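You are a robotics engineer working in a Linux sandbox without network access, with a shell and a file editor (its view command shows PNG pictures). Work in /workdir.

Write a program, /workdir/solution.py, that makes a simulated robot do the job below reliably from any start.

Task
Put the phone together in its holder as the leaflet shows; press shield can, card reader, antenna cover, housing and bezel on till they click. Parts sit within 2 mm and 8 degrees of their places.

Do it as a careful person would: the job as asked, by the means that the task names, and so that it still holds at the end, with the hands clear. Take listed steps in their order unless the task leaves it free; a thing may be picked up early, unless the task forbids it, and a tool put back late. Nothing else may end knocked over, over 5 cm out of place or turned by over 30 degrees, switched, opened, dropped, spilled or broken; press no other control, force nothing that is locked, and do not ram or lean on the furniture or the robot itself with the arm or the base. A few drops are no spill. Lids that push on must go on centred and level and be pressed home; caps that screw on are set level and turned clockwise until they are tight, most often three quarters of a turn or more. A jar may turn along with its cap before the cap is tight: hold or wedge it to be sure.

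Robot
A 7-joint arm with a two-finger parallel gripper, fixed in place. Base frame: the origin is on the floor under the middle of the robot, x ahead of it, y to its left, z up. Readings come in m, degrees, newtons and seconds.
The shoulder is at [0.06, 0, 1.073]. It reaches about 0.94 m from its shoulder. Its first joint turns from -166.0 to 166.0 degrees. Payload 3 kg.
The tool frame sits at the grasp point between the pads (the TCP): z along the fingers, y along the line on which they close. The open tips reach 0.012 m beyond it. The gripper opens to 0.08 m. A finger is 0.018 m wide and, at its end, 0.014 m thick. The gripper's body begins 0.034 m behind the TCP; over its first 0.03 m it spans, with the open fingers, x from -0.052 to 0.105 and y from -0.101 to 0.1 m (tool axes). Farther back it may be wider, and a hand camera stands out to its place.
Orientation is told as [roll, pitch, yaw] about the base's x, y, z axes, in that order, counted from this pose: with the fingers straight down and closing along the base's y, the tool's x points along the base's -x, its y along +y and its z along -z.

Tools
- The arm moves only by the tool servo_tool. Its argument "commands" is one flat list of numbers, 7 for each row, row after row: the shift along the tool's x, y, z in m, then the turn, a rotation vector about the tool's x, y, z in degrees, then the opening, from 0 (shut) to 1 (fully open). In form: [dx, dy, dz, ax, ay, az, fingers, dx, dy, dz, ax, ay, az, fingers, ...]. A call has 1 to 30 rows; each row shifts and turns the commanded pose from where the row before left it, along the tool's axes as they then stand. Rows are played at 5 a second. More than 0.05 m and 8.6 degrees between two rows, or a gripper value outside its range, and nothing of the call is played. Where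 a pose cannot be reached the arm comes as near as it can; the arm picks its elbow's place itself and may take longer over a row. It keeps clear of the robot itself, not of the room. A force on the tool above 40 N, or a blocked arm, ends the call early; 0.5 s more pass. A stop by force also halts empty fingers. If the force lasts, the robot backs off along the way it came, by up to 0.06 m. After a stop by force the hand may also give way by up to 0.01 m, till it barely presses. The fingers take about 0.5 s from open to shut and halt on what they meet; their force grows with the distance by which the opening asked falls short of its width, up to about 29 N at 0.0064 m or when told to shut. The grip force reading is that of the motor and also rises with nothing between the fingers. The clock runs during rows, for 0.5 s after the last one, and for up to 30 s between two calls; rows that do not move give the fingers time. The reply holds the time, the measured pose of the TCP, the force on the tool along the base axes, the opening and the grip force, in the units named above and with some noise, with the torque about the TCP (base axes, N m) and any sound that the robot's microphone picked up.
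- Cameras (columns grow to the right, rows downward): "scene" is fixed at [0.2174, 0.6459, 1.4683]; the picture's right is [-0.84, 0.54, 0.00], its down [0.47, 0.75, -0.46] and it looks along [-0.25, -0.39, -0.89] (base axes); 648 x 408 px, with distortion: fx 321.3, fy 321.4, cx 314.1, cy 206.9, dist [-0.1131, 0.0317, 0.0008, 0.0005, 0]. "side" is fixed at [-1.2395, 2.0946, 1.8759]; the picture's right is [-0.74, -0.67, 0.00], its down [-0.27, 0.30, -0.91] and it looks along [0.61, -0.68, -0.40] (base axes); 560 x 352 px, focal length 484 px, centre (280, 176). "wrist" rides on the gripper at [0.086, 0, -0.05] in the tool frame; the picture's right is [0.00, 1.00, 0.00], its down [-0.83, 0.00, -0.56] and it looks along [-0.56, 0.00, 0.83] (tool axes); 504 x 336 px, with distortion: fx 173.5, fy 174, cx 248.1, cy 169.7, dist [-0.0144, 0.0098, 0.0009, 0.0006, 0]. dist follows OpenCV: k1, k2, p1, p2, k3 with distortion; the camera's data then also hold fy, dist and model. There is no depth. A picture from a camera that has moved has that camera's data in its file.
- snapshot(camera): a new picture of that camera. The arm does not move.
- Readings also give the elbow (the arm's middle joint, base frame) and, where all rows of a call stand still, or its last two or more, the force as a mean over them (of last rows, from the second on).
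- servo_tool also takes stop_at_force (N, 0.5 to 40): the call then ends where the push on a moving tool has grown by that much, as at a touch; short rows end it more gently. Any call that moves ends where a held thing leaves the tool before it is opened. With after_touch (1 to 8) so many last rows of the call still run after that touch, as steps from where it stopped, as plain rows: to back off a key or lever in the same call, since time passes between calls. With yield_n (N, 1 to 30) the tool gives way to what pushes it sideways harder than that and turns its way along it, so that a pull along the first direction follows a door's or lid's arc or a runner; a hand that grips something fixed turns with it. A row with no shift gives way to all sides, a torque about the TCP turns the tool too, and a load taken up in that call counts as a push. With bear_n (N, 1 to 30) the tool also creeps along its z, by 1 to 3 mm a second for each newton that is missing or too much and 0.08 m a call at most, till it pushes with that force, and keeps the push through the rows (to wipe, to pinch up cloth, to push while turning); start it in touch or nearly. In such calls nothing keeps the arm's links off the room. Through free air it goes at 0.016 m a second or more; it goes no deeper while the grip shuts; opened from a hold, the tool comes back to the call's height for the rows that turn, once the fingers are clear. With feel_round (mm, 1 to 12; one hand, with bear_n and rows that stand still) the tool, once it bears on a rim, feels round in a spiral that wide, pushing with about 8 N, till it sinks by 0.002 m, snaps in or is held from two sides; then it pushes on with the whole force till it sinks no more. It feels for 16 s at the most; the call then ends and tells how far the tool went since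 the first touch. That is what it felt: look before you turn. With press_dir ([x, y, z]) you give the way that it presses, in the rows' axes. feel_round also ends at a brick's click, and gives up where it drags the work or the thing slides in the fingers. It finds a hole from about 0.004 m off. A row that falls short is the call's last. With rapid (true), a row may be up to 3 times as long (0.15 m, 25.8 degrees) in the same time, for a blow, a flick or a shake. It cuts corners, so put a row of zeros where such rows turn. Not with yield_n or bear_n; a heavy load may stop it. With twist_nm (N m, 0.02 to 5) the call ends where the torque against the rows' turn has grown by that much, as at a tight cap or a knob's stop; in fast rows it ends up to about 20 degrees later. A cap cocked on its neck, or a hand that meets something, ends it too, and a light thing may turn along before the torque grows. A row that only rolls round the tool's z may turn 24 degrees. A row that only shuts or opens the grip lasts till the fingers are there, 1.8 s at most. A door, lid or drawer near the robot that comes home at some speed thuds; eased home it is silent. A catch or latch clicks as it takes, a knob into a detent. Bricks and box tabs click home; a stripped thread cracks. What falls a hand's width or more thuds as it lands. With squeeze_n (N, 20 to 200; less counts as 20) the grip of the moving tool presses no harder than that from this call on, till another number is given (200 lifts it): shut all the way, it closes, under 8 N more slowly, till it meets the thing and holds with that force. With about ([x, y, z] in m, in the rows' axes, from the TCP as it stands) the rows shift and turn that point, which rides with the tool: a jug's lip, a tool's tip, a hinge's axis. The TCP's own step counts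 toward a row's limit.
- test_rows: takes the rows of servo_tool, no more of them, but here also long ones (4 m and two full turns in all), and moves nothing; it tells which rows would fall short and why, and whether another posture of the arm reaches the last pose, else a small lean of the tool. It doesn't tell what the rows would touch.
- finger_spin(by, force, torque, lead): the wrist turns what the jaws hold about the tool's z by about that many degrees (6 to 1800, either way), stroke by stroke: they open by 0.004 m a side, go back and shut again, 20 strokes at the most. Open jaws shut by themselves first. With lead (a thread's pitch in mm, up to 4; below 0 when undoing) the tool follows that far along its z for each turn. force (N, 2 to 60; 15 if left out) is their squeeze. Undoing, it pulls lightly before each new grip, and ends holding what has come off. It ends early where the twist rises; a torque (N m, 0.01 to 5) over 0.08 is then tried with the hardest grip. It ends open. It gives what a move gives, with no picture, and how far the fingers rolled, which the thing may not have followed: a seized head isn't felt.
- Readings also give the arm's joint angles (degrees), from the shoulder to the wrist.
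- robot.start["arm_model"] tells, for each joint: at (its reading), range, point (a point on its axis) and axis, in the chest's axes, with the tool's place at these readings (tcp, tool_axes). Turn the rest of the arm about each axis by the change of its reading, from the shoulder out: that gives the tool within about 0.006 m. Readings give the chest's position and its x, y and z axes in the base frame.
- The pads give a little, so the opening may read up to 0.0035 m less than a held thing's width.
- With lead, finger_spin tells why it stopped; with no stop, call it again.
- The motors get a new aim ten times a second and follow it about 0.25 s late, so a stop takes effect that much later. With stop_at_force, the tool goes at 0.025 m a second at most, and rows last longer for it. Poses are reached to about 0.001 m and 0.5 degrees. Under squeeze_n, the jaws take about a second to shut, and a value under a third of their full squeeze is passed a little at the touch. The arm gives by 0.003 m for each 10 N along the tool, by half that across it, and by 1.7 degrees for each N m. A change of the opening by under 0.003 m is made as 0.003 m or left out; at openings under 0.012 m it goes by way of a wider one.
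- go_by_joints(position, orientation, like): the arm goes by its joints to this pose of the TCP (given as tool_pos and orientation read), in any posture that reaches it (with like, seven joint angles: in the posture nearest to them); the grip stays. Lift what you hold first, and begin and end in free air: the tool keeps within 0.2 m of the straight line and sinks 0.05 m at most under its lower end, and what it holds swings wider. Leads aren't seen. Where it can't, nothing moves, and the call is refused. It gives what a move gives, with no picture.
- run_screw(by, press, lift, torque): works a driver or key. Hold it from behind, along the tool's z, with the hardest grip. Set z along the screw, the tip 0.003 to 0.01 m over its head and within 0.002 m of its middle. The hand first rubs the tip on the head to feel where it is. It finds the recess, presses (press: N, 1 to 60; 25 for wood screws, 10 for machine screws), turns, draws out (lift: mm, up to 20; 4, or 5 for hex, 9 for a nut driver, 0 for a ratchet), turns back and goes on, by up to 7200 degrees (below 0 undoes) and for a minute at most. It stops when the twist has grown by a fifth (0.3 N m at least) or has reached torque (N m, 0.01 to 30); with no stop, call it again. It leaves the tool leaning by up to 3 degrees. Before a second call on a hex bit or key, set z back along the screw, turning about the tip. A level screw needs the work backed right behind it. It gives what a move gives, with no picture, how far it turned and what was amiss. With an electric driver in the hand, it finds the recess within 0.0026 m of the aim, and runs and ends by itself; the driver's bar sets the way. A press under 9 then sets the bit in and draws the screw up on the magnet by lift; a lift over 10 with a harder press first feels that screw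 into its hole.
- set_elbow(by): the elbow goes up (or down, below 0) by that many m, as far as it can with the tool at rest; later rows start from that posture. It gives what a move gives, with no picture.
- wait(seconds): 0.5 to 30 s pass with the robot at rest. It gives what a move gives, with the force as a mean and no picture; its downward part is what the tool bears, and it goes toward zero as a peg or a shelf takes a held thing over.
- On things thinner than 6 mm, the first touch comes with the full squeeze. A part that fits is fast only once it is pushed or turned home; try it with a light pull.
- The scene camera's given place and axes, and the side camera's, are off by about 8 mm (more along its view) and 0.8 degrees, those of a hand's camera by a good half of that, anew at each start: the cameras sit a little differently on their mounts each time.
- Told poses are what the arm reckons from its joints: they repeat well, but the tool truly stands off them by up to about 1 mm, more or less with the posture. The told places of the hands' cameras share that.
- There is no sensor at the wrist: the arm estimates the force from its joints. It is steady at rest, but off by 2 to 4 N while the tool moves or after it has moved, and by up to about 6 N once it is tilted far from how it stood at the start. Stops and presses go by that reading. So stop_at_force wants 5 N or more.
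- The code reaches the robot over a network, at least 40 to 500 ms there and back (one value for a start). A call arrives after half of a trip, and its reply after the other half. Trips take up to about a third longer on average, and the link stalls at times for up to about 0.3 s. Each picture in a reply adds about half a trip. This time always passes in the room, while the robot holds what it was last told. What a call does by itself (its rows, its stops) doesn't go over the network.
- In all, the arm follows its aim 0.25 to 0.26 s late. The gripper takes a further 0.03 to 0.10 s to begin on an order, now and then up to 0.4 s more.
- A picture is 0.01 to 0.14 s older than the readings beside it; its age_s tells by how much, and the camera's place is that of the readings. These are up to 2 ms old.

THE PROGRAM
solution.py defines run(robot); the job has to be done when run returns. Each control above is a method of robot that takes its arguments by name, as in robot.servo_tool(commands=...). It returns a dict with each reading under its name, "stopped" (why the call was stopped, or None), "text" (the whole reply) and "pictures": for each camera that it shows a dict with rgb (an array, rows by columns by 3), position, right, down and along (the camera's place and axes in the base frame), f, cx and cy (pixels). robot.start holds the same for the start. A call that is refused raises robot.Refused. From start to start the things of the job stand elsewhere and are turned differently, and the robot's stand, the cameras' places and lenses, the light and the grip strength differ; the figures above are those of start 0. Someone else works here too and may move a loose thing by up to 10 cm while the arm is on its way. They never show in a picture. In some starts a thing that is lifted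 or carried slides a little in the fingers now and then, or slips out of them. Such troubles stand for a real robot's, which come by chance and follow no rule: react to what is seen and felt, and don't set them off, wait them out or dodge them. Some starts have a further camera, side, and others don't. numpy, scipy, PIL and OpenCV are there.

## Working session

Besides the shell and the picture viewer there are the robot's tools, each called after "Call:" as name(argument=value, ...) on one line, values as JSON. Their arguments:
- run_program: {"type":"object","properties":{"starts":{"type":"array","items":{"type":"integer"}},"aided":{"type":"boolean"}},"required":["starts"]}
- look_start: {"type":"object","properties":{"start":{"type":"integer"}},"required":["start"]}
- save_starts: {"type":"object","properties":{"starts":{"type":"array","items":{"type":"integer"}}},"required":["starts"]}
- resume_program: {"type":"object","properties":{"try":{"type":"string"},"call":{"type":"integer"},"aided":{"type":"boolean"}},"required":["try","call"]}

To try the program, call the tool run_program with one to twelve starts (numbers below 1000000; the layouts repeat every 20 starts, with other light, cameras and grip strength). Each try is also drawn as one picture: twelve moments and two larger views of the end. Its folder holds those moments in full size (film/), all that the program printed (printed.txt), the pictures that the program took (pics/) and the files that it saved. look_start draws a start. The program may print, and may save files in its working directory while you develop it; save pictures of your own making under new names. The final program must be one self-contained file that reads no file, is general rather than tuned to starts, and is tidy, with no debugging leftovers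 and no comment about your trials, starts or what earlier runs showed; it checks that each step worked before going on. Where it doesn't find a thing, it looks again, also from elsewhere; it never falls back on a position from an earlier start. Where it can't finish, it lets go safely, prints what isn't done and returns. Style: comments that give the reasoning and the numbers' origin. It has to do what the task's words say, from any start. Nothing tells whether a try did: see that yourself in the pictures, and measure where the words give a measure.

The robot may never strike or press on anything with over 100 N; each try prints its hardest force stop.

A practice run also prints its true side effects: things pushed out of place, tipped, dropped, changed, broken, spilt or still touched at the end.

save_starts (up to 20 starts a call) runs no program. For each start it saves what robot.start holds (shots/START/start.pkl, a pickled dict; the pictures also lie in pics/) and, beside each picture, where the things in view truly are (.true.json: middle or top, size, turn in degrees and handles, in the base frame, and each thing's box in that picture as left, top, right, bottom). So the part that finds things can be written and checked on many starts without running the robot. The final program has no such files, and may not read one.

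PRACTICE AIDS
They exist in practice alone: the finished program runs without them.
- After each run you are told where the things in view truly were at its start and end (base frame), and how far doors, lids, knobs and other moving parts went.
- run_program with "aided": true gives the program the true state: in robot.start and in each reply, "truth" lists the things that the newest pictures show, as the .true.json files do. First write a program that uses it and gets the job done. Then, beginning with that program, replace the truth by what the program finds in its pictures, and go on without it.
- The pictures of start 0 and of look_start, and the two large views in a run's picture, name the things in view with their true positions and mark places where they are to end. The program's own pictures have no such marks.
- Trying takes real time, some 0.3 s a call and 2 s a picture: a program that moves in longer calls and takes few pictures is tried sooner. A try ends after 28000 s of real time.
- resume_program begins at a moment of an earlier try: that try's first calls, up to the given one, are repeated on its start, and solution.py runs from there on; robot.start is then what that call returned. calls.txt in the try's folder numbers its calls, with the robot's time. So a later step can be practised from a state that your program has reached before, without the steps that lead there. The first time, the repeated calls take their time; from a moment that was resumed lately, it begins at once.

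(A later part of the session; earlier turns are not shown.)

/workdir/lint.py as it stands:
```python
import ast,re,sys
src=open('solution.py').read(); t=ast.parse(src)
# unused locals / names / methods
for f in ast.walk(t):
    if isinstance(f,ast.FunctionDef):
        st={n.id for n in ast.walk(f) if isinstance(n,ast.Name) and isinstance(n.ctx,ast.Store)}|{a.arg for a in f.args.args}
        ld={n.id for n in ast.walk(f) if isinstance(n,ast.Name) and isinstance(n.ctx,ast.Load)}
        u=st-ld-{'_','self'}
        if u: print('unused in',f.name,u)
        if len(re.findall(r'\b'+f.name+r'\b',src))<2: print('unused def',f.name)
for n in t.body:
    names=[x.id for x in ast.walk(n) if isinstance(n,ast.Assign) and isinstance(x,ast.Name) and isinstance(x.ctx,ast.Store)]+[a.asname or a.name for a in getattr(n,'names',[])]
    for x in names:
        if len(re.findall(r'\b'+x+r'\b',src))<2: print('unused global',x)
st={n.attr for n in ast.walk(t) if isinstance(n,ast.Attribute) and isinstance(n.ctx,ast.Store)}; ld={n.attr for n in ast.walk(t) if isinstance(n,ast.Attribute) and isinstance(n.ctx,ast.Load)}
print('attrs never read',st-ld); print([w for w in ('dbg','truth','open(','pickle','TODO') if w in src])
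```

```bash
cd /workdir && cat mkexp.py; cat src/dev.py; cat chaos.py; grep -n "antenna" runs/043_start438/log.txt | head -40 | cut -c1-200; wc -l runs/043_start438/calls.txt
```

```text
"""mkexp.py RUN body.py : builds solution.py that restores the calibration of RUN and runs body(J)"""
import sys,pickle,glob,subprocess
d=glob.glob(f'runs/{sys.argv[1]}*')[0]; S,fr,leaf=pickle.load(open(d+'/shots.pkl','rb'))[:3]
st=pickle.load(open('shots/%d/start.pkl'%(int(d.split('start')[1])%20),'rb'))
open('/tmp/exp.py','w').write(open(sys.argv[2]).read()+f'''
P={{p.name.split()[-1] if p.name.split()[-1]!='camera' else p.name.split()[0]:p for p in PARTS}}
def tr(J,*names):
    out=[]
    for n in names:
        p=P[n]; out.append(n+' '+terr(p.name,J.bench.seat(p),p.period))
    return ' | '.join(out)
def _run(robot):
    robot.start=dict(robot.start,arm_model={{'point':{st['arm_model']['point']}}})
    J=Job(robot); STATE['job']=J; J.mount=np.array({S[-1]['mount'].tolist()}); J.bench=Bench(J.arm,np.array({fr.tolist()})); J.bench.leaflet=np.array({leaf.tolist()})
    J.arm.opening=0 if robot.start['finger_force']>10 else J.arm.width
    body(J)
''')
subprocess.run(['./build.sh','/tmp/exp.py'])


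# ================= development only =================
import pickle, time, traceback
np.set_printoptions(suppress=True, linewidth=200, precision=1)
import builtins
LOG = open('log.txt', 'w')
def print(*a): builtins.print(*a, file=LOG, flush=True)
TRUTH, SHOTS, STATE = {}, [], {'clock': 0, 'calls': 0}
class Spy:
    def __init__(s, robot):
        s.r = robot; s.start = robot.start; s.Refused = robot.Refused; s.note(robot.start)
    def note(s, r):
        for t in r.get('truth') or []: TRUTH[t['name']] = t
        STATE['clock'] = r.get('clock', STATE['clock']); STATE['calls'] += 1; s.last = r if 'wrist_force' in r else s.last
        if 'heard' in r['text'] and 'snap' not in r['text']: print('   HEARD', [l for l in r['text'].split('\n') if 'heard' in l])
        if 'out of reach' in r['text'] or (r.get('stopped') and 'as was asked' not in r['stopped']): print('   STOP', [l for l in r['text'].split('\n') if 'reach' in l or 'stopped' in l], r['joint angles'], r['orientation'])
        return r
    def servo_tool(s, **k):
        if STATE['clock'] > STATE.get('cap', 4000): raise RuntimeError('dev time cap')
        return s.note(STATE.get('chaos', lambda f, k: f(**k))(s.r.servo_tool, k))
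    def snapshot(s, **k): return s.note(s.r.snapshot(**k))
_view = Arm.view
def view(self, mount):
    v = _view(self, mount)
    SHOTS.append(dict(pic={k: x for k, x in v.picture.items() if k != 'rgb'}, tcp=v.tcp, axes=v.tool_axes, mount=mount, truth=dict(TRUTH), width=self.width, call=STATE['calls'] - 1))
    return v
Arm.view = view
def tp(name):
    t = TRUTH.get(name)
    return None if t is None else np.r_[np.array(t['centre'][:2]) * 1000, t['foot_top_z'][0] * 1000, t['yaw']]
def terr(name, pose, period=360):
    t = tp(name)
    if t is None: return ''
    return '%s %.0f t%d' % (local(t[:3], pose), wrap(t[3] - pose[3], period), TRUTH[name]['tilt'])
def sight(J, p, q, like):
    n = p.name; t = tp(n); true = '' if t is None else ' true at %s t%d' % (np.round(local(t[:3], J.bench.mat)), TRUTH[n]['tilt'])
    return '%s %s%s %s like %.2f at %s' % (n, 'up' if p.seat else 'over', '/%d' % p.tilt if p.tilt else '', np.round(p.size), like, np.round(local(q[:3], J.bench.mat))) + true
def dbg(kind, *a):
    if kind == 'found':
        STATE.setdefault('like', {})[a[0].name] = a[2]; return
    if kind == 'leaf':
        STATE['leaf'] = a[0]; return
    if kind == 'marks':
        STATE['marks'] = a[1]; return
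    if kind == 'touch':
        if a[1] < 99 and abs(a[0] - a[1]) >= .4: print('   TOUCH again', round(a[1], 1), round(a[0], 1))
        return
    J = a[0]; out = None
    if kind == 'cal':
        l = TRUTH.get('phone leaflet'); e = ''
        if l:
            lt = np.r_[(np.array(l['centre']) * 1000 - spin(l['yaw'])[:, 1] * 96.5)[:2], 740, l['yaw']]; e = (local(J.bench.leaflet[:3], lt)[:2], round(J.bench.leaflet[3] - lt[3], 1))
        out = (a[1], J.mount, J.bench.frame, terr('phone frame', J.bench.frame), J.off_plate, 'leaf', round(STATE['leaf'], 2), e); STATE['job'] = J
    elif kind == 'survey':
        STATE['missing'] = [p.name for p in PARTS if p.name not in J.bench.loose and p not in J.bench.fitted]
        out = ['missing', STATE['missing'], 'low', [(n, round(float(STATE['like'][n]), 2)) for n in J.bench.loose if STATE['like'][n] < .8]]
        out += [(p.name, terr(p.name, q, p.period)) for p, q in J.bench.loose.values() if tp(p.name) is not None and np.hypot(*(tp(p.name) - q)[:2]) > 3]
    elif kind in ('inspect', 'try'):
        if kind == 'inspect' and a[1].seat and J.bench.on_mat(a[1],a[2]) and a[3] > SURE: return
        out = [sight(J, *a[1:])]
    elif kind == 'follow': out = (np.round(a[1] @ np.eye(4), 1)[[0, 1, 3]], terr('phone frame', J.bench.frame))
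    elif kind == 'turned': out = ('w %.1f' % J.arm.width,)
    elif kind == 'pick':
        g = a[1]; out = (g.part.name.upper(), 'like %.2f' % STATE['like'][g.part.name], 't%g s%g l%g g%g' % (g.turn, g.shift, g.lean, g.gap), J.bench.rank(g, a[2]), terr(g.part.name, a[2], g.part.period), 'floor %.1f' % a[3], (J.arm.tcp - a[4])[:2])
    elif kind == 'grip': out = ('w %.1f lead %.1f' % a[1:3], a[3][:2])
    elif kind == 'hover': out = ('w %.1f' % J.arm.width,)
    elif kind == 'put': out = (a[1], 'high %.1f' % a[2], ((J.arm.tcp - a[3]) @ spin(J.bench.frame[3]))[:2])
    elif kind == 'seat': out = (a[2][:2], '%.1f like %.2f' % a[3:5], 'm%.1f' % STATE['marks'], terr(a[1].name, J.bench.seat(a[1]), a[1].period))
    elif kind in ('aside', 'top', 'rubbed', 'feel', 'slid', 'rose'): out = np.round(a[1:], 1)
    elif kind == 'trouble': out = ('w %.1f' % J.arm.width, local(J.arm.tcp, J.bench.mat))
    else: out = a
    print('%4d %3d p%d %s' % (STATE['clock'], STATE['calls'] - 1, len(SHOTS), kind), *out)
_run = run
def run(robot):
    t0 = time.time()
    spy = Spy(robot)
    try: _run(spy)
    except Exception: print(traceback.format_exc()[-900:])
    J = STATE.get('job')
    if J:
        spy.snapshot(camera='scene')
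        print('FINAL', len(J.bench.fitted), [(p.name, terr(p.name, J.bench.seat(p), p.period)) for p in J.bench.fitted if tp(p.name) is not None and (np.abs(local(tp(p.name)[:3], J.bench.seat(p))).max() > 1.9 or TRUTH[p.name]['tilt'] or abs(wrap(tp(p.name)[3] - J.bench.frame[3], p.period)) > 4)])
    pickle.dump((SHOTS, J and J.bench.frame, J and J.bench.leaflet), open('shots.pkl', 'wb'))
    builtins.print('END', round(time.time() - t0), 's real', STATE['clock'], 's sim', STATE['calls'], 'calls')


# ---- development only: lets go of parts on the way, to practise the recoveries
STATE['cap'] = 3200; CH = {'done': set(), 'kind': None, 'p': 0.42}
_insert = Job.insert
def insert(self):
    rng = CH.setdefault('rng', np.random.default_rng(int(abs(self.bench.frame.sum()) * 1e4)))
    name = self.held.part.name
    if name not in CH['done']:
        CH['done'].add(name)
        if rng.random() < CH['p']: CH.update(kind=rng.choice(['lift', 'main', 'down'], p=[.08, .8, .12]), job=self, name=name)
    try: return _insert(self)
    finally: CH['kind'] = None
Job.insert = insert
def chaos(call, k):
    if not CH['kind']: return call(**k)
    rows = np.reshape(k['commands'], (-1, 7)); total = rows[:, :3].sum(0) * 1000; J = CH['job']
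    flat = np.hypot(*rows[:, :2].T).sum() * 1000
    kind = 'main' if flat > 25 else 'lift' if total[2] < -15 else 'down' if total[2] > 10 else None
    if kind != CH['kind']: return call(**k)
    CH['kind'] = None
    at = int((len(rows) - 1) * CH['rng'].random() ** 0.7)
    rows = np.r_[rows, np.zeros((3, 7))][:at + 3]; rows[at:, 6] = min(1, (J.arm.width + 10) / 80)
    r = call(commands=[float(x) for x in rows.ravel()])
    print('%4d %3d p%d chaos' % (STATE['clock'], STATE['calls'] - 1, len(SHOTS)), CH['name'].upper(), kind)
    return dict(r, stopped='the held thing left the tool')
STATE['chaos'] = chaos
STATE['cap'] = 3600; CH['p'] = 0.33
_free = Bench.free_pose
def free_pose(self, grip):
    pose = _free(self, grip)
    if 'unseen' not in self.loose and grip.part.seat and not grip.lean and CH.setdefault('forced', 0) < 1:
        for p, q in self.loose.values():
            t = np.r_[q[:3], pose[3]]
            if p.radius > 12 and p.height < 8 and self.grip_room(grip, t + (0, 0, p.height + 2, 0)) > 1.5 and self.arm.reaches(*grip.tool(t)):
                CH['forced'] += 1; print('%4d %3d p%d forced onto' % (STATE['clock'], STATE['calls'] - 1, len(SHOTS)), p.name); return t
    return pose
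Bench.free_pose = free_pose
219:antenna cover: the held thing left the tool
222:2814 973 p243 survey missing [] low [('antenna cover', 0.62)] ('antenna cover', '[221.2 -20.2  17.9] -24 t180')
223:2863 978 p245 inspect antenna cover up [48. 18.] like 0.71 at [ 194. -104.    0.] true at [-28. -81.  18.] t180
225:2911 983 p245 try antenna cover up [48. 18.] like -1.00 at [-10. -91.   0.] true at [-28. -81.  18.] t180
226:2956 989 p247 inspect antenna cover over [18. 48.] like 0.39 at [ -16. -106.    0.] true at [-28. -81.  18.] t180
227:2956 989 p247 try antenna cover up [48. 18.] like 0.91 at [-162.  -88.   14.] true at [-28. -81.  18.] t180
228:2999 993 p249 inspect antenna cover over/50 [15. 48.] like 0.14 at [-164.  -99.   -7.] true at [-28. -81.  18.] t180
229:2999 993 p249 try antenna cover up/30 [44. 18.] like 0.40 at [ 17. -58.  18.] true at [-28. -81.  18.] t180
230:3054 998 p251 inspect antenna cover up [48. 18.] like 0.47 at [ 16. -59.  32.] true at [-28. -81.  18.] t180
231:3054 998 p251 try antenna cover up/30 [44. 18.] like 0.40 at [ 17. -39.  18.] true at [-28. -81.  18.] t180
232:3109 1002 p253 inspect antenna cover up [48. 18.] like 0.56 at [ 18. -37.  32.] true at [-28. -81.  18.] t180
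234:3150 1006 p253 try antenna cover up/50 [34. 18.] like 0.36 at [ 10. -48.  24.] true at [-28. -81.  18.] t180
235:3172 1011 p255 inspect antenna cover up/30 [44. 18.] like 0.48 at [ 16. -42.  18.] true at [-28. -81.  18.] t180
236:3172 1011 p255 try antenna cover up [48. 18.] like 0.31 at [-28. -81.  18.] true at [-28. -81.  18.] t180
237:3225 1015 p257 inspect antenna cover over [48.  4.] like 0.30 at [-24. -93.   0.] true at [-28. -81.  18.] t180
238:3225 1015 p257 try antenna cover up/50 [34. 18.] like 0.26 at [ -6. -48.  28.] true at [-28. -81.  18.] t180
239:3277 1019 p259 inspect antenna cover up/50 [48. 15.] like 0.30 at [  4. -59.  18.] true at [-28. -81.  18.] t180
240:3277 1019 p259 try antenna cover up/50 [34. 18.] like 0.13 at [-20. -82.   0.] true at [-28. -81.  18.] t180
241:3334 1023 p261 inspect antenna cover over [48.  4.] like 0.20 at [-29. -95.   0.] true at [-28. -81.  18.] t180
242:3334 1023 p261 try antenna cover up/50 [34. 18.] like 0.13 at [-41. -49.   0.] true at [-28. -81.  18.] t180
243:3394 1028 p263 inspect antenna cover over [48.  4.] like 0.27 at [-50. -40.   0.] true at [-28. -81.  18.] t180
244:3394 1028 p263 try antenna cover up [48. 18.] like 0.62 at [ 193. -104.    0.] true at [-28. -81.  18.] t180
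245:3440 1032 p265 inspect antenna cover up/30 [48. 18.] like 0.57 at [ 195. -106.    0.] true at [-28. -81.  18.] t180
247:3483 1037 p265 try antenna cover up/50 [34. 18.] like 0.11 at [ 42. -51.   0.] true at [-28. -81.  18.] t180
248:3517 1042 p267 inspect antenna cover up/30 [44. 18.] like 0.37 at [ 25. -56.  32.] true at [-28. -81.  18.] t180
249:3517 1042 p267 try antenna cover up/50 [34. 18.] like 0.11 at [ 34. -71.   0.] true at [-28. -81.  18.] t180
250:3590 1047 p269 inspect antenna cover up/50 [48. 15.] like 0.42 at [ 21. -58.  32.] true at [-28. -81.  18.] t180
251:3590 1047 p269 try antenna cover up/50 [34. 18.] like 0.05 at [-31. -66.   0.] true at [-28. -81.  18.] t180
1050 runs/043_start438/calls.txt
```

```bash
cd /workdir && ./build.sh final && python lint.py; awk 'length>120' solution.py; grep -v '^ *dbg(' src/b_vision.py; grep -v '^ *dbg(' src/c_arm.py
```

```text
1536 solution.py
attrs never read set()
[]
# ---------------------------------------------------------------- pictures
class View:
    """A picture together with the place and axes of its camera."""

    def __init__(self, picture):
        self.picture = picture
        self.rgb = picture["rgb"].astype(np.float32)
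        smooth = cv2.GaussianBlur(self.rgb, (0, 0), 0.6)
        self.du, self.dv = cv2.Scharr(smooth, -1, 1, 0) / 32, cv2.Scharr(smooth, -1, 0, 1) / 32
        self.position = np.array(picture["position"]) * 1000
        self.axes = np.array([picture["right"], picture["down"], picture["along"]], float)
        self.last_row = len(self.rgb) - 2

    def project(self, points):
        """Pixels (column, row), by OpenCV's lens model."""
        lens = self.picture
        x, y, depth = np.moveaxis((points - self.position) @ self.axes.T, -1, 0)
        # Far outside the picture the model folds back, so such rays are held at its rim.
        x, y = (np.clip(a / np.maximum(depth, 1e-3), -1.7, 1.7) for a in (x, y))
        k1, k2, p1, p2, k3 = lens.get("dist", np.zeros(5))
        r2 = x * x + y * y
        gain = 1 + r2 * (k1 + r2 * (k2 + r2 * k3))
        u = x * gain + 2 * p1 * x * y + p2 * (r2 + 2 * x * x)
        v = y * gain + 2 * p2 * x * y + p1 * (r2 + 2 * y * y)
        return np.stack([u * lens["f"] + lens["cx"], v * lens.get("fy", lens["f"]) + lens["cy"]], -1)

    def shows(self, points):
        u, v = np.moveaxis(self.project(points), -1, 0)
        return (u > 1) & (u < self.rgb.shape[1] - 2) & (v > 1) & (v < self.last_row)

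    def sample(self, image, points):
        """An image of this view's size, read where the points appear."""
        pixels = self.project(points).astype(np.float32)
        values = cv2.remap(image, pixels.reshape(len(pixels), -1, 2), None, cv2.INTER_CUBIC,
                           borderMode=cv2.BORDER_REPLICATE)
        return values.reshape(pixels.shape[:-1] + image.shape[2:])

    def sharpness(self, points):
        """Pixels per mm of a level surface at these points (root of the area's scale)."""
        rays = points - self.position
        depth = np.maximum(rays @ self.axes[2], 1)
        return self.picture["f"] * np.sqrt(np.abs(rays[..., 2]) / depth ** 3)


class HandView(View):
    """A picture of the hand camera, placed from the tool's readings.

    The camera's own told place is offset against the told TCP, and it is the TCP
    that has to get there. The mount is 3 shifts and 3 turns off the nominal one.
    """
    PLACE = np.array([86.0, 0, -50])
    AXES = np.array([[0, 1, 0], [-0.829, 0, -0.5592], [-0.5592, 0, 0.829]])
    FINGER_EDGE = np.array([11.0, 0, 14])  # tool axes: 2 mm outside the tips' near edge

    def __init__(self, picture, tcp, tool_axes, mount):
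        super().__init__(picture)
        self.tcp, self.tool_axes = tcp, tool_axes
        self.remount(mount)

    def remount(self, mount):
        self.position = self.tcp + self.tool_axes @ (self.PLACE + mount[:3])
        self.axes = Rotation.from_rotvec(mount[3:6], degrees=True).as_matrix() @ self.AXES @ self.tool_axes.T
        self.last_row = self.project(self.tcp + self.tool_axes @ self.FINGER_EDGE)[1]
        return self

    def gold_dot(self, point, reach):
        """The pixel of the gold dot (2.5 across) within reach of this point, or None."""
        u, v = self.project(point).astype(int)
        scale = self.sharpness(point)
        half = int(reach * scale) + 2
        if min(u, v) < half or u + half >= self.rgb.shape[1] or v > self.last_row - 3:
            return None
        red, green, blue = np.moveaxis(self.rgb[v - half:v + half + 1, u - half:u + half + 1], -1, 0)
        yellow = (red + green) / 2 - blue
        yellow -= np.median(yellow)
        smooth = cv2.GaussianBlur(yellow, (0, 0), 1)
        if smooth.max() < 8:  # twice what grain gives on the grey frame
            return None
        rows, columns = np.indices(yellow.shape)
        row, column = np.unravel_index(smooth.argmax(), smooth.shape)
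        weight = np.clip(yellow - smooth.max() / 4, 0, None)
        weight *= np.hypot(rows - row, columns - column) < 2 * scale + 2
        return np.array([u + (weight * columns).sum() / weight.sum(), v + (weight * rows).sum() / weight.sum()]) - half


def outline(patches, piece=3.0):
    """The patches' edges as short pieces of four points each, and their directions."""
    along = (np.arange(4) + 0.5) / 4
    points, directions = [], []
    for patch in patches:
        if patch.radius * 2 == patch.width:
            count = 8 if patch.width > piece else 3
            angle = 2 * np.pi / count * (np.arange(count)[:, None] + along)
            way = np.stack([np.cos(angle), np.sin(angle), 0 * angle], -1)
            points.append(way * patch.radius + (patch.x, patch.y, patch.z))
            directions.append(np.cross(UP, way))
            continue
        for side in range(4):
            span, across = (patch.width, patch.length)[::-1 if side % 2 else 1]
            span -= 2 * patch.radius
            if span < 2:
                continue
            count = max(1, round(span / piece))
            run = ((np.arange(count)[:, None, None] + along[:, None]) / count - 0.5) * span
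            way, inward = spin(90 * side).T[:2]
            points.append(run * way - inward * across / 2 + (patch.x, patch.y, patch.z))
            directions.append(np.broadcast_to(way, points[-1].shape))
    return np.concatenate(points), np.concatenate(directions)


def edge_score(view, edges, poses):
    """How well the picture's edges follow these, for each of some nearby poses.

    The colour step across each piece counts with either sign, as glare can turn it
    round, and by its logarithm, so that one hard shadow cannot outvote faint edges.
    """
    points, directions = edges
    middle = poses.mean(0)
    way = view.project(placed(points + directions / 10, middle)) - view.project(placed(points, middle))
    way /= np.linalg.norm(way, axis=-1, keepdims=True) + 1e-9
    spots = placed(points, poses)
    step = view.sample(view.du, spots) * way[..., 1:] - view.sample(view.dv, spots) * way[..., :1]
    return np.log1p(np.linalg.norm(step.mean(-2), axis=-1) / 4).mean(-1)


def climb(score, pose, reach, step, rounds=4):
    """The best pose within reach: tried all over in steps, then in ever finer ones."""
    pose, reach, step = (np.array(a, float) for a in (pose, reach, step))
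    for _ in range(rounds):
        tries = pose + lattice(*(np.arange(-n, n + 1) * s for n, s in zip(np.round(reach / step), step)))
        scores = np.concatenate([score(some) for some in np.array_split(tries, len(tries) // 400 + 1)])
        pose, reach, step = tries[scores.argmax()], step * (reach > 0), step / 2
    return pose, scores.max()


def fit_edges(views, edges, pose, reach, turn):
    """The pose near this one at which the edges fit best, and their score."""
    pixel = 1 / max(view.sharpness(pose[:3]) for view in views)  # an edge's peak is about this wide
    radius = np.abs(edges[0][..., :2]).max()
    return climb(lambda poses: np.mean([edge_score(view, edges, poses) for view in views], 0), pose,
                 (reach, reach, 0, turn), (pixel, pixel, 1, min(3, np.degrees(pixel / radius))))


def outline_score(views, patches, poses):
    """The edge score of things too large for one picture: each view scores the pieces that it shows."""
    points, directions = outline(patches, 8)
    shown = [view.shows(placed(points, poses.mean(0))).all(1) for view in views]
    return sum(edge_score(view, (points[seen], directions[seen]), poses)
               for view, seen in zip(views, shown) if seen.any())


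def find_mat(views):
    """The mat's rough pose, from where the pictures show its blue, and how well it shows there."""
    cell = 12.0
    xs = np.arange(-1100, 1101, cell)
    ring = lattice(*[np.arange(-25, 26) * cell] * 2, [0])
    masks = []
    for view in views:
        red, green, blue = np.moveaxis(view.rgb, -1, 0)
        # The mat has (B - R) / (B + R) near 0.45; the room's dark blue is much dimmer.
        masks.append(np.float32((blue - red > 0.22 * (blue + red)) & (green > red) & (blue > 50)))
    best, pose = 0, None
    for z in np.arange(600, 961, 15.0):  # from a low table to a high bench
        points = lattice(xs, xs, [z]).reshape(len(xs), len(xs), 3)
        votes = sum((view.sample(mask, points) - 0.3) * view.shows(points) for view, mask in zip(views, masks))
        for yaw in range(0, 180, 6):
            own = np.abs(ring @ spin(yaw))[:, :2] * 2
            on_mat, near, on_plate = ((own < size).all(1) for size in (MAT, np.add(MAT, 80), PLATE))
            kernel = 2.0 * on_mat - near - 2.0 * on_plate
            fit = cv2.filter2D(votes.astype(np.float32), -1, kernel.reshape(51, 51) / on_mat.sum())
            if fit.max() > best:
                best, pose = fit.max(), np.r_[points.reshape(-1, 3)[fit.argmax()], yaw]
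    return pose, best


def find_leaflet(views, mat):
    """The pose of the leaflet's foot beyond the mat, and how well its drawings show."""
    rim = np.array([[x, y, 0] for x in (-1, 0, 1) for y in (-1, -0.5, 0, 0.5, 1) if max(abs(x), abs(y)) == 1])
    inside, outside = (np.concatenate([(rim * (w + grow, h + grow, 0)) @ spin(slant).T + (x, y, 0)
                                       for x, y, w, h, slant in LEAFLET_DRAWINGS]) for grow in (-5, 6))
    tilt = Rotation.from_euler("x", 90 - LEAFLET_LEAN, degrees=True)
    inside, outside = tilt.apply(inside), tilt.apply(outside)
    masks = [np.float32(view.rgb[..., 0] > 1.6 * view.rgb[..., 2] + 10) for view in views]

    def in_base(poses):
        return np.c_[placed(poses[:, :3], mat), poses[:, 3] + mat[3]]

    def score(poses):
        return np.mean([view.sample(mask, placed(inside, in_base(poses)))
                        - view.sample(mask, placed(outside, in_base(poses)))
                        for view, mask in zip(views, masks)], (0, 2))

    pose, fit = climb(score, (0, 220, -MAT_THICKNESS, 0), (250, 110, 0, 25), (8, 8, 1, 3), 3)
    return in_base(pose[None])[0], fit


ENOUGH_DOTS = 12  # sightings of two numbers each, for nine unknowns


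def calibrate(views, mount, frame):
    """Mount and frame pose that explain the gold dots in all views, and how many of the dots they hit.

    Views from several headings tell the two apart. The frame's height is taken as given.
    """
    def dots(x):
        return placed(GOLD_DOTS, (x[6], x[7], frame[2], x[8]))

    def misses(x):
        return np.concatenate([view.remount(x).project(dots(x)[i]) - pixel for view, i, pixel in seen])

    x = np.r_[mount, frame[[0, 1, 3]]]
    for reach in (12, 4):
        seen = [(view, i, view.remount(x).gold_dot(dot, reach)) for view in views for i, dot in enumerate(dots(x))]
        seen = [sighting for sighting in seen if sighting[2] is not None]
        if len(seen) < ENOUGH_DOTS:
            return mount, frame, 0
        x = least_squares(misses, x, loss="soft_l1").x
    hits = (np.hypot(*misses(x).reshape(-1, 2).T) < 2.5).sum()  # pixels: the 1 mm that a told pose may be off
    return x[:6], np.array([x[6], x[7], frame[2], x[8]]), hits


# ---------------------------------------------------------------- the arm
TIPS = 12.1  # the fingertips lie this far beyond the TCP
SEATED = 0.8  # touches repeat to 0.5 mm


class Trouble(Exception):
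    """A step went otherwise than planned: time to look again."""


def attitude(heading, lean=0):
    """The tool's axes: the camera faces the heading, and a lean raises the camera's side."""
    return spin(heading) @ DOWN @ Rotation.from_euler("y", lean, degrees=True).as_matrix()


class Arm:
    """Moves are reckoned from the measured pose, so each makes up for the last one's lag."""

    def __init__(self, robot):
        self.robot, start = robot, robot.start
        in_chest = start["arm_model"]["point"][1]
        self.shoulder = 1000 * (start["chest position"] + in_chest @ np.array(start["chest axes"]))
        self.opening, self.snapped = 80, False
        self.read(start)

    def read(self, reply):
        self.tcp = np.array(reply["tool_pos"]) * 1000
        self.axes = Rotation.from_euler("xyz", reply["orientation"], degrees=True).as_matrix() @ DOWN
        self.heading = self.unwound(self.tcp, np.degrees(np.arctan2(-self.axes[0, 1], self.axes[1, 1])))
        self.lean = np.degrees(np.arcsin(self.axes[2, 0]))
        self.width = reply["grip_width"] * 1000
        self.snapped |= "snap" in reply["text"].partition("heard:")[2].partition("\n")[0]

    def bearing(self, point):
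        x, y = point[:2] - self.shoulder[:2]
        return np.degrees(np.arctan2(y, x))

    def unwound(self, tcp, heading):
        """The heading, counted the way that the last joint can turn (-119 to 209 off the bearing)."""
        middle = self.bearing(tcp) + 45
        return middle + wrap(heading - middle)

    def turnable(self, tcp, heading):
        """The nearest heading within that joint's range; at its ends the elbow helps out."""
        return np.clip(self.unwound(tcp, heading), self.bearing(tcp) - 118, self.bearing(tcp) + 200)

    def turns_to(self, tcp, heading):
        return abs(wrap(self.turnable(tcp, heading) - heading)) < 0.01

    def reaches(self, tcp, heading, lean=0, spare=11):
        """The wrist lies 207 behind the TCP and 88 nearer; upper arm and forearm span 719, less what is kept spare."""
        along, out = attitude(heading, lean)[:, 2], tcp - self.shoulder
        across = out - along * (out @ along)
        wrist = out - 207 * along - 88 * across / np.linalg.norm(across)
        return np.linalg.norm(wrist) < 719 - spare and self.turns_to(tcp, heading)

    def play(self, rows, **options):
        """Plays rows of shift (mm) and turn; whether they ended at a touch that was asked for."""
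        for first in range(0, len(rows), 30):
            commands = [float(value) for row in rows[first:first + 30]
                        for value in (*np.divide(row[:3], 1000), *row[3:], np.clip(self.opening / 80, 0, 1))]
            try:
                reply = self.robot.servo_tool(commands=commands, **options)
            except self.robot.Refused as refusal:
                raise Trouble(refusal) from refusal
            self.read(reply)
            # A folded arm is so stiff that even a slow touch can end at the 40 N stop.
            if "stop_at_force" in options and re.search("as was asked|passed its limit", reply["stopped"] or ""):
                return True
            if reply["stopped"] or "out of reach" in reply["text"]:
                raise Trouble(reply["stopped"] or "the arm fell short")
        return False

    def move(self, tcp, heading=None, lean=0, step=40):
        """Straight to this place; without a heading the tool does not turn."""
        now, shift = np.array([self.heading, self.lean]), tcp - self.tcp
        turn = np.zeros(2) if heading is None else (self.unwound(tcp, heading), lean) - now
        count = int(max(np.linalg.norm(shift) / step, np.abs(turn).sum() / 7.5)) + 1  # a row may turn by 8.6
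        rows, axes = [], self.axes
        for share in np.arange(1, count + 1) / count:
            aim = axes if heading is None else attitude(*(now + share * turn))
            rows.append([*shift @ axes / count, *Rotation.from_matrix(axes.T @ aim).as_rotvec(degrees=True)])
            axes = aim
        self.play(rows + [[0] * 6])

    def rise(self, by, step=4):
        self.move(self.tcp + UP * by, step=step)

    def touch(self, expected, beyond=3, force=5):
        """Down till the tool touches, slowly near the TCP height expected; by how much it is higher."""
        high = np.inf
        while True:
            fast = max(0, int((self.tcp[2] - expected - 4) / 2))
            slow = max(1, int((self.tcp[2] - expected + beyond - 2 * fast) / 0.5))
            steps = [2] * fast + [0.5] * slow
            stopped = self.play([[*-step * self.axes[2], 0, 0, 0] for step in steps], stop_at_force=force)
            high, before = self.tcp[2] - expected, high
            # The force reading drifts by up to 5 N, so a stop elsewhere counts only if the tool gets no farther.
            if abs(high) < SEATED or before - high < 0.4 or (high < 0 and not stopped):
                return high

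    def grip(self, opening):
        """20 N is the least squeeze there is, and plenty for parts of a few grams."""
        self.opening = opening
        self.play([[0] * 6] * 3, squeeze_n=20)

    def drag(self, path, **options):
        """From a touch, bear down 1 mm more (2 to 3 N) and slide what lies under the fingers along these offsets."""
        steps = np.diff([np.zeros(3), *(path - UP), path[-1] - UP], axis=0)
        self.play([[*step @ self.axes, 0, 0, 0] for step in steps], **options)
        self.rise(7)

    def press(self):
        """From a touch, press ever harder till something snaps or the arm's own 40 N stop is met.

        Arm and work give about 0.5 mm per newton, and a snap can trip that stop too.
        """
        sunk = 0
        with suppress(Trouble):
            while not self.snapped and sunk < 24:
                sunk += 1.5
                self.play([[*-0.5 * self.axes[2], 0, 0, 0]] * 3 + [[0] * 6])
        self.rise(sunk + 4)

    def view(self, mount):
        return HandView(self.robot.snapshot(camera="wrist")["pictures"]["wrist"], self.tcp, self.axes, mount)
```

```bash
cd /workdir && grep -v '^ *dbg(' src/d_plan.py
```

```text
# ---------------------------------------------------------------- planning
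def rim(x0, x1, y0, y1, z, step):
    """Points round a rectangle that lies across the tool."""
    points = lattice(*(np.linspace(low, high, int((high - low) / step) + 2) for low, high in ((x0, x1), (y0, y1))), [z])
    return points[np.isin(points[:, 0], (x0, x1)) | np.isin(points[:, 1], (y0, y1))]


# One finger, from its pad outward: 18 wide, 14 thick at the tip and 16 at 18 mm above it.
FINGER = np.concatenate([lattice(np.linspace(-9, 9, 7), np.linspace(0, 14, 6), [TIPS]),
                         *(rim(-9, 9, 0, 14 + up / 9, TIPS - up, 3) for up in (4, 8, 13, 17, 30, 44))])
# The rest of the hand, measured by touch at the table's edge: its block, the plug behind, the camera, the wrist.
BODY = np.concatenate([rim(-21, 21, -101, 101, -34, 10), rim(-52, -21, -21, 21, -42, 10),
                       rim(70, 110, -16, 16, -47, 10), rim(-55, 55, -55, 55, -260, 110)])
TURNS = np.array(sorted(range(-180, 180, 30), key=abs))  # all round, the least first
HOOK_LEAN, BACK_LEAN = 36, -20  # the steepest leans either way, which leave the hand 15 mm above the mat


@dataclass(frozen=True)
class Grip:
    part: Part
    turn: float  # the heading, counted from the part's yaw: 0 and 180 close along its y
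    shift: float  # of the fingers from the part's middle, along the heading
    lean: float
    gap: float  # between each open finger and the part

    @property
    def span(self):
        """The part's extent along the line on which the fingers close."""
        return self.part.size @ np.abs(spin(self.turn)[:2, 1])

    @property
    def opening(self):
        return self.span + 2 * self.gap

    @property
    def top(self):
        """How high the part stands where the pads meet it; of a leaning part, on the lower side."""
        width, length, height = self.part.tilted[1] / (2, 2, 1)
        edge = self.part.as_it_lies(rim(-width, width, -length, length, height, 2)) @ spin(self.turn)
        _, across, z = edge[np.abs(edge[:, 0] - self.shift) < 9].T
        return min(z[out > out.max(initial=0) - 2].max(initial=0) for out in (across, -across))

    def tool(self, pose):
        """TCP and heading with the fingers' lowest edge level with the part's underside."""
        heading = pose[3] + self.turn
        axes = attitude(heading, self.lean)
        # Leaning fingers hold with their low corner, so that goes near the part's middle.
        pad, corner = (axes @ (x * np.sign(self.lean), 0, TIPS) for x in (-7, -9))
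        return pose[:3] + spin(heading)[:, 0] * self.shift - (pad[0], pad[1], corner[2]), heading


class Bench:
    """Where everything stands, and where that leaves room for the hand."""

    def __init__(self, arm, mat):
        self.arm = arm
        self.mat = mat  # its y points away from the robot
        self.frame = mat.copy()  # the phone frame's middle and yaw, at the mat's height
        self.leaflet = np.r_[placed((0, 140, -MAT_THICKNESS), mat), mat[3]]  # as near as it can stand
        self.loose = {}  # by name: the part, the way up that it lies, and its pose
        self.fitted = []

    def set_frame(self, frame):
        self.frame = frame
        self.mat = np.r_[frame[:3], self.mat[3] + wrap(frame[3] - self.mat[3], 180)]

    def spot_leaflet(self, views):
        """Where less than a third of its drawings shows, the leaflet is still taken to stand as near as it can."""
        pose, fit = find_leaflet(views, self.mat)
        if fit > 1 / 3:
            self.leaflet = pose

    def seat(self, part):
        return np.r_[placed(np.add(part.seat, DECK * UP), self.frame), self.frame[3]]

    def leaflet_gap(self, points, half_width=LEAFLET_HALF_WIDTH):
        x, y, z = np.moveaxis(local(points, self.leaflet), -1, 0)
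        lean = np.radians(LEAFLET_LEAN)
        return np.maximum(z * np.sin(lean) - y * np.cos(lean), np.abs(x) - half_width)

    def on_mat(self, part, pose):
        """Whether it lies flat on the bare mat."""
        return pose[2] == self.mat[2] and not part.tilt

    def taken(self, part, pose):
        """Whether a loose part is known to lie there already."""
        return any(overlap(part, pose, other, where) and (part.tilt or abs(pose[2] - where[2]) < 3)
                   for other, where in self.loose.values())

    def bears(self, part, pose):
        """Whether the part could lie level there: its middle borne, its rim (less 2 mm of doubt) in the clear."""
        width, length = np.maximum(part.size / 2 - 2, 0.5)
        ground = self.ground(placed([(0, 0, 0), *rim(-width, width, -length, length, 0, 4)], pose), part.name)
        return np.abs([ground[0] - pose[2], ground.max() - pose[2]]).max() < 4

    def in_place(self, part, pose):
        """Whether this pose is the part's place, within the task's limits and what a picture may be off."""
        seat = self.seat(part)
        return np.linalg.norm(pose[:2] - seat[:2]) < 2.5 and abs(wrap(pose[3] - seat[3], part.period)) < 8

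    def covers(self, part, other):
        return part.clicks and overlap(part, self.seat(part), other, self.seat(other))

    def known(self):
        """All parts whose whereabouts are known, with their poses."""
        return [*self.loose.values(), *((part, self.seat(part)) for part in self.fitted)]

    def uncovered(self):
        """The fitted parts that just lie in their pockets, with nothing over them yet."""
        return [part for part in self.fitted if not any(self.covers(other, part) for other in self.fitted)]

    def boxes(self, but=None):
        """What stands on the mat, but for the named part: pose, size and height of each."""
        fixed = [((0, 0, 0), PLATE, PLATE_TOP), ((0, 0, 0), PHONE, DECK), *((*box, DECK + RIBS) for box in RIBBED)]
        fixed += [((0, 0, 0), size, STOPS_TOP) for size in STOPS] + [(place, *GUIDES[1:]) for place in GUIDES[0]]
        # Only a part's first marking can stand higher than its body.
        fixed += [(np.add(part.seat, (patch.x, patch.y, DECK)), (patch.width, patch.length), patch.z)
                  for part in self.fitted for patch in part.patches[:2]]
        return ([(np.r_[placed(place, self.frame), self.frame[3]], size, height) for place, size, height in fixed]
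                + [(pose, part.size, part.height) for part, pose in self.loose.values() if part.name != but])

    def ground(self, points, but=None):
        """The top of what stands at these places, but for the named part."""
        return np.max([np.where((np.abs(local(points, pose)[..., :2]) * 2 < size).all(-1),
                                pose[2] + height, self.mat[2] - MAT_THICKNESS)
                       for pose, size, height in self.boxes(but) + [(self.mat, MAT, 0)]], 0)

    def under_fingers(self, tcp, heading, part, span=0, opening=0):
        """The highest thing, other than the part, under the fingertips as they close from the opening to the span."""
        swept = lattice(np.linspace(-9.5, 9.5, 8), np.linspace(span / 2, opening / 2 + 14.5, 10), [0])
        return self.ground(tcp + np.r_[swept, -swept] @ spin(heading).T, part.name).max()

    def room(self, points, part):
        """For each point, the gap to the nearest thing other than this part."""
        boxes = self.boxes(part.name)
        if points[:, 2].min() < self.mat[2] - 0.1:  # down at the table, the mat is in the way too
            boxes.append((self.mat, MAT, 0))
        # The leaflet's place may be 10 mm off, so only a tenth of the last 17 mm before it counts.
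        gaps = [np.maximum(self.leaflet_gap(points) - 15, self.leaflet_gap(points) / 10)]
        for pose, size, height in boxes:
            own = local(points, pose)
            beyond = np.c_[np.abs(own[:, :2]) - np.divide(size, 2), own[:, 2] - height]
            gaps.append(np.linalg.norm(np.maximum(beyond, 0), axis=1) + np.minimum(beyond.max(1), 0))
        return np.min(gaps, 0)

    def clearance(self, tcp, heading, lean, opening, part):
        """The hand's least gap to anything at this pose; below 0 where the arm cannot get there."""
        if not self.arm.reaches(tcp, heading, lean):
            return -99
        finger = FINGER + (0, opening / 2, 0)
        hand = tcp + np.concatenate([BODY, finger, finger * (1, -1, 1)]) @ attitude(heading, lean).T
        return min(self.room(hand, part).min(), hand[:len(BODY), 2].min() - self.mat[2])

    def open_spot(self, tcp):
        """The nearest place at this height where the upright hand can turn freely."""
        # The body's corners sweep a circle of 114 mm.
        rearward = spin(self.leaflet[3])[:, 1]
        while self.leaflet_gap(tcp + UP * 34 + rearward * 114, np.inf) < 15:
            tcp = tcp - rearward * 3
        while not self.arm.reaches(tcp, self.arm.bearing(tcp)):
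            tcp = tcp - spin(self.arm.bearing(tcp))[:, 0] * 3
        return tcp

    def grip_room(self, grip, pose):
        """The hand's least gap to anything else, with the fingers open and on the part."""
        tcp, heading = grip.tool(pose)
        if not self.on_mat(grip.part, pose):  # there the fingers may stand on whatever leaves them 1.5 mm to hold
            tcp = tcp + UP * (grip.top - 0.5)
        room = self.clearance(tcp, heading, grip.lean, grip.opening, grip.part)
        return min(room, self.clearance(tcp, heading, grip.lean, grip.span, grip.part)) if room > 1 else room

    def rank(self, grip, pose):
        """How well the grip suits what comes next, a turn over or the seat: low is good, None not at all."""
        part = grip.part
        if not self.on_mat(part, pose) or wrap(grip.turn - 90 * (1 - part.axis), 180):
            return None
        if not part.seat:  # so low that it outweighs the cost of the lean
            return -10 if (grip.lean, grip.shift) == (HOOK_LEAN, *part.shifts) else None
        shift = round(spin(grip.turn)[1 - part.axis, 0]) * grip.shift
        if grip.lean or shift not in part.shifts or not self.arm.reaches(*grip.tool(self.seat(part)), spare=2):
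            return None
        return part.shifts.index(shift)

    def best_grip(self, part, pose, failed=()):
        """The best grip and the pose (one of the part's look-alikes) that it counts from, or None.

        Best is one that leads straight into the seat; then square-on, upright, centred and
        roomy. A grip askew turns the part as it closes, which will do for putting it aside.
        """
        options = []
        for turn, lean, gap in itertools.product(range(0, 360, 15), (0, 12, -12, BACK_LEAN, 24, 30, HOOK_LEAN), (4, 2)):
            # Of a leaning part's sides, only those across its axis still stand upright.
            askew = abs(wrap(turn - 90 * (1 - part.axis), 180 if part.tilt else 90))
            # With the finger's middle over the part's end, half of the pad still holds; 4 mm of it will do at a pinch.
            end = 5 if askew > 15 else part.size[turn // 90 % 2] / 2 - part.patches[0].radius
            shifts = (0, end / 2, end, *part.shifts) + (() if askew or lean else (end + 2.5, end + 5))
            for shift in {*shifts, *np.negative(shifts)}:
                grip = Grip(part, turn, shift, lean, gap)
                if grip.opening > 80 or grip in failed:
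                    continue
                rank = self.rank(grip, pose)
                cost = (8 + 4 * abs(shift) / end if rank is None else rank) + askew / 4 + abs(lean) / 5 + 4 - gap
                for quarter in range(0, 360, part.period):
                    turning = abs(self.arm.unwound(pose, pose[3] + quarter + turn) - self.arm.heading)
                    options.append((cost + turning / 200, grip, pose + (0, 0, 0, quarter)))
        best, choice = np.inf, None
        for cost, grip, alike in sorted(options, key=lambda option: option[0]):
            if cost >= best:
                break
            room = self.grip_room(grip, alike)
            cost += 3 * max(0, 3.5 - room)
            if room > 1 and cost < best:
                best, choice = cost, (grip, alike)
        return choice

    def free_pose(self, grip):
        """Where the held part can be put down on the mat so as to be gripped well from there."""
        part, radius = grip.part, grip.part.radius
        spots = lattice(*(np.arange(-half + radius + 10, half - radius - 9, 8) for half in np.divide(MAT, 2)), [0])
        spots = placed(spots, self.mat)
        # A finger and its gaps need 25 mm all round; with that much, nearer is better.
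        merit = np.minimum(self.room(spots, part), radius + 25) - np.linalg.norm(spots - self.arm.tcp, axis=1) / 50
        merit -= [np.linalg.norm(self.open_spot(spot) - spot) for spot in spots]
        yaw = self.arm.heading - grip.turn
        poses = [np.r_[spots[i], yaw + turn] for i in np.argsort(-merit)[::5] for turn in TURNS]
        regrips = [Grip(part, turn, shift, 0 if part.seat else HOOK_LEAN, 4)
                   for turn in range(0, 360, 90) for shift in {part.shifts[0], -part.shifts[0]}]

        def suits(pose):
            return any(self.rank(regrip, pose) is not None and self.grip_room(regrip, pose) > 3.5 for regrip in regrips)

        roomy = (pose for pose in poses if self.grip_room(grip, pose) > 3)
        first = next(roomy, poses[0])
        return next(filter(suits, itertools.chain([first], roomy)), first)

    def over_seat(self, part):
        """TCP and heading with shut fingers on the seated part, as far as can be off anything taller beside it."""
        seat, arm = self.seat(part), self.arm
        headings = [seat[3] + 90 * (1 - part.axis) + turn for turn in (0, 180)]
        heading = min(filter(lambda heading: arm.turns_to(seat, heading), headings),
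                      key=lambda heading: abs(arm.unwound(seat, heading) - arm.heading))
        spots = lattice(*[(0, 4, -4)] * 2, [part.height + SPRING * part.clicks])
        spots = placed(sorted(spots, key=np.linalg.norm), seat)
        tops = [max(spot[2], self.under_fingers(spot, heading, part)) for spot in spots]
        return np.r_[spots[np.round(tops, 1).argmin(), :2], min(tops) + TIPS], heading

    def onto(self, part, pose):
        """TCP, heading and lean with shut fingers on the part's top; None where they have no room."""
        for lean, shift, turn in itertools.product((0, 24, HOOK_LEAN), (0, 5, -5, 9, -9), TURNS):
            tcp, heading = Grip(part, self.arm.heading + turn - pose[3], shift, lean, 0).tool(pose)
            if self.clearance(tcp + UP * part.height, heading, lean, 0, part) > 1:
                return tcp + UP * part.height, heading, lean
        return None

    def way_out(self, part, pose, tcp, heading, lean):
        """The shift that slides the part, with these fingers on it, to where it has the most room; or None."""
        width, length = part.size / 2
        sides, merits = placed(rim(-width, width, -length, length, 2, 4), pose), {}
        for distance, turn in itertools.product((12, 24, 36, 48), TURNS):
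            shift = spin(self.mat[3] + turn)[:, 0] * distance
            gaps = [self.room(sides + share * shift, part).min() for share in np.linspace(0, 1, 5)]
            hand_gaps = (self.clearance(tcp + share * shift, heading, lean, 0, part) for share in (0.3, 0.6, 1))
            if (min(gaps) > min(gaps[0], 2) - 0.5 and min(hand_gaps) > 0.5
                    and self.ground(sides + shift, part.name).min() >= min(pose[2], self.mat[2])):
                # A finger and its gaps need 22 mm; with that much, shorter is better.
                cramped = np.linalg.norm(self.open_spot(tcp + shift) - tcp - shift)
                merits[tuple(shift)] = min(gaps[-1], 22) - distance / 8 - cramped / 4
        return np.array(max(merits, key=merits.get)) if merits else None

    def hook_path(self, grip):
        """TCPs, heading and lean that draw a part, hanging aslant from the fingers, over an end of the mat.

        The part is held at the fingers' forward corner, 7 mm ahead of the TCP. That corner goes
        in an arc about the part's free end, which the edge holds back 7 mm below the mat's top.
        """
        part = grip.part
        radius = part.size[1] / 2 + grip.shift - 0.5
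        # Leaning back spares the part some of its swivel, but a short part would not reach down to the edge.
        lean = BACK_LEAN if radius > 16 else 0
        angles = np.radians(np.arange(30, 121, 15) - lean)
        lowest = 2 - 16 * np.sin(np.radians(lean))  # the rear corner passes over the mat
        arc = np.c_[radius * np.cos(angles), 0 * angles, np.maximum(lowest, radius * np.sin(angles) - 7)]
        # It starts with a run-up, as the edge may be a little off.
        arc = np.r_[[arc[0] + (6, 0, 0)], arc] - attitude(0, lean) @ (-7, 0, TIPS)
        edges = [np.r_[placed((end * MAT[0] / 2, y, 0), self.mat), self.mat[3] + 90 - 90 * end]
                 for end in (1, -1) for y in range(-75, 61, 15)]
        swept = rim(-radius / 3, 20, -grip.span / 2, grip.span / 2, 0, 4)

        def merit(edge):
            room = min(self.clearance(tcp, edge[3], lean, grip.span, part) for tcp in placed(arc, edge))
            distance = np.linalg.norm(edge[:3] - self.arm.tcp)
            return min(room, self.room(placed(swept, edge), part).min(), 6) - distance / 200

        edge = max(edges, key=merit)
        return placed(arc, edge), edge[3], lean
```

```bash
cd /workdir && grep -c "dbg\|chaos\|truth" solution.py; cp solution.py final_044.py; rm -rf src_044; cp -r src src_044; md5sum solution.py
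```

```text
0
082252beb9aff275e5e50f372694d408  solution.py
```

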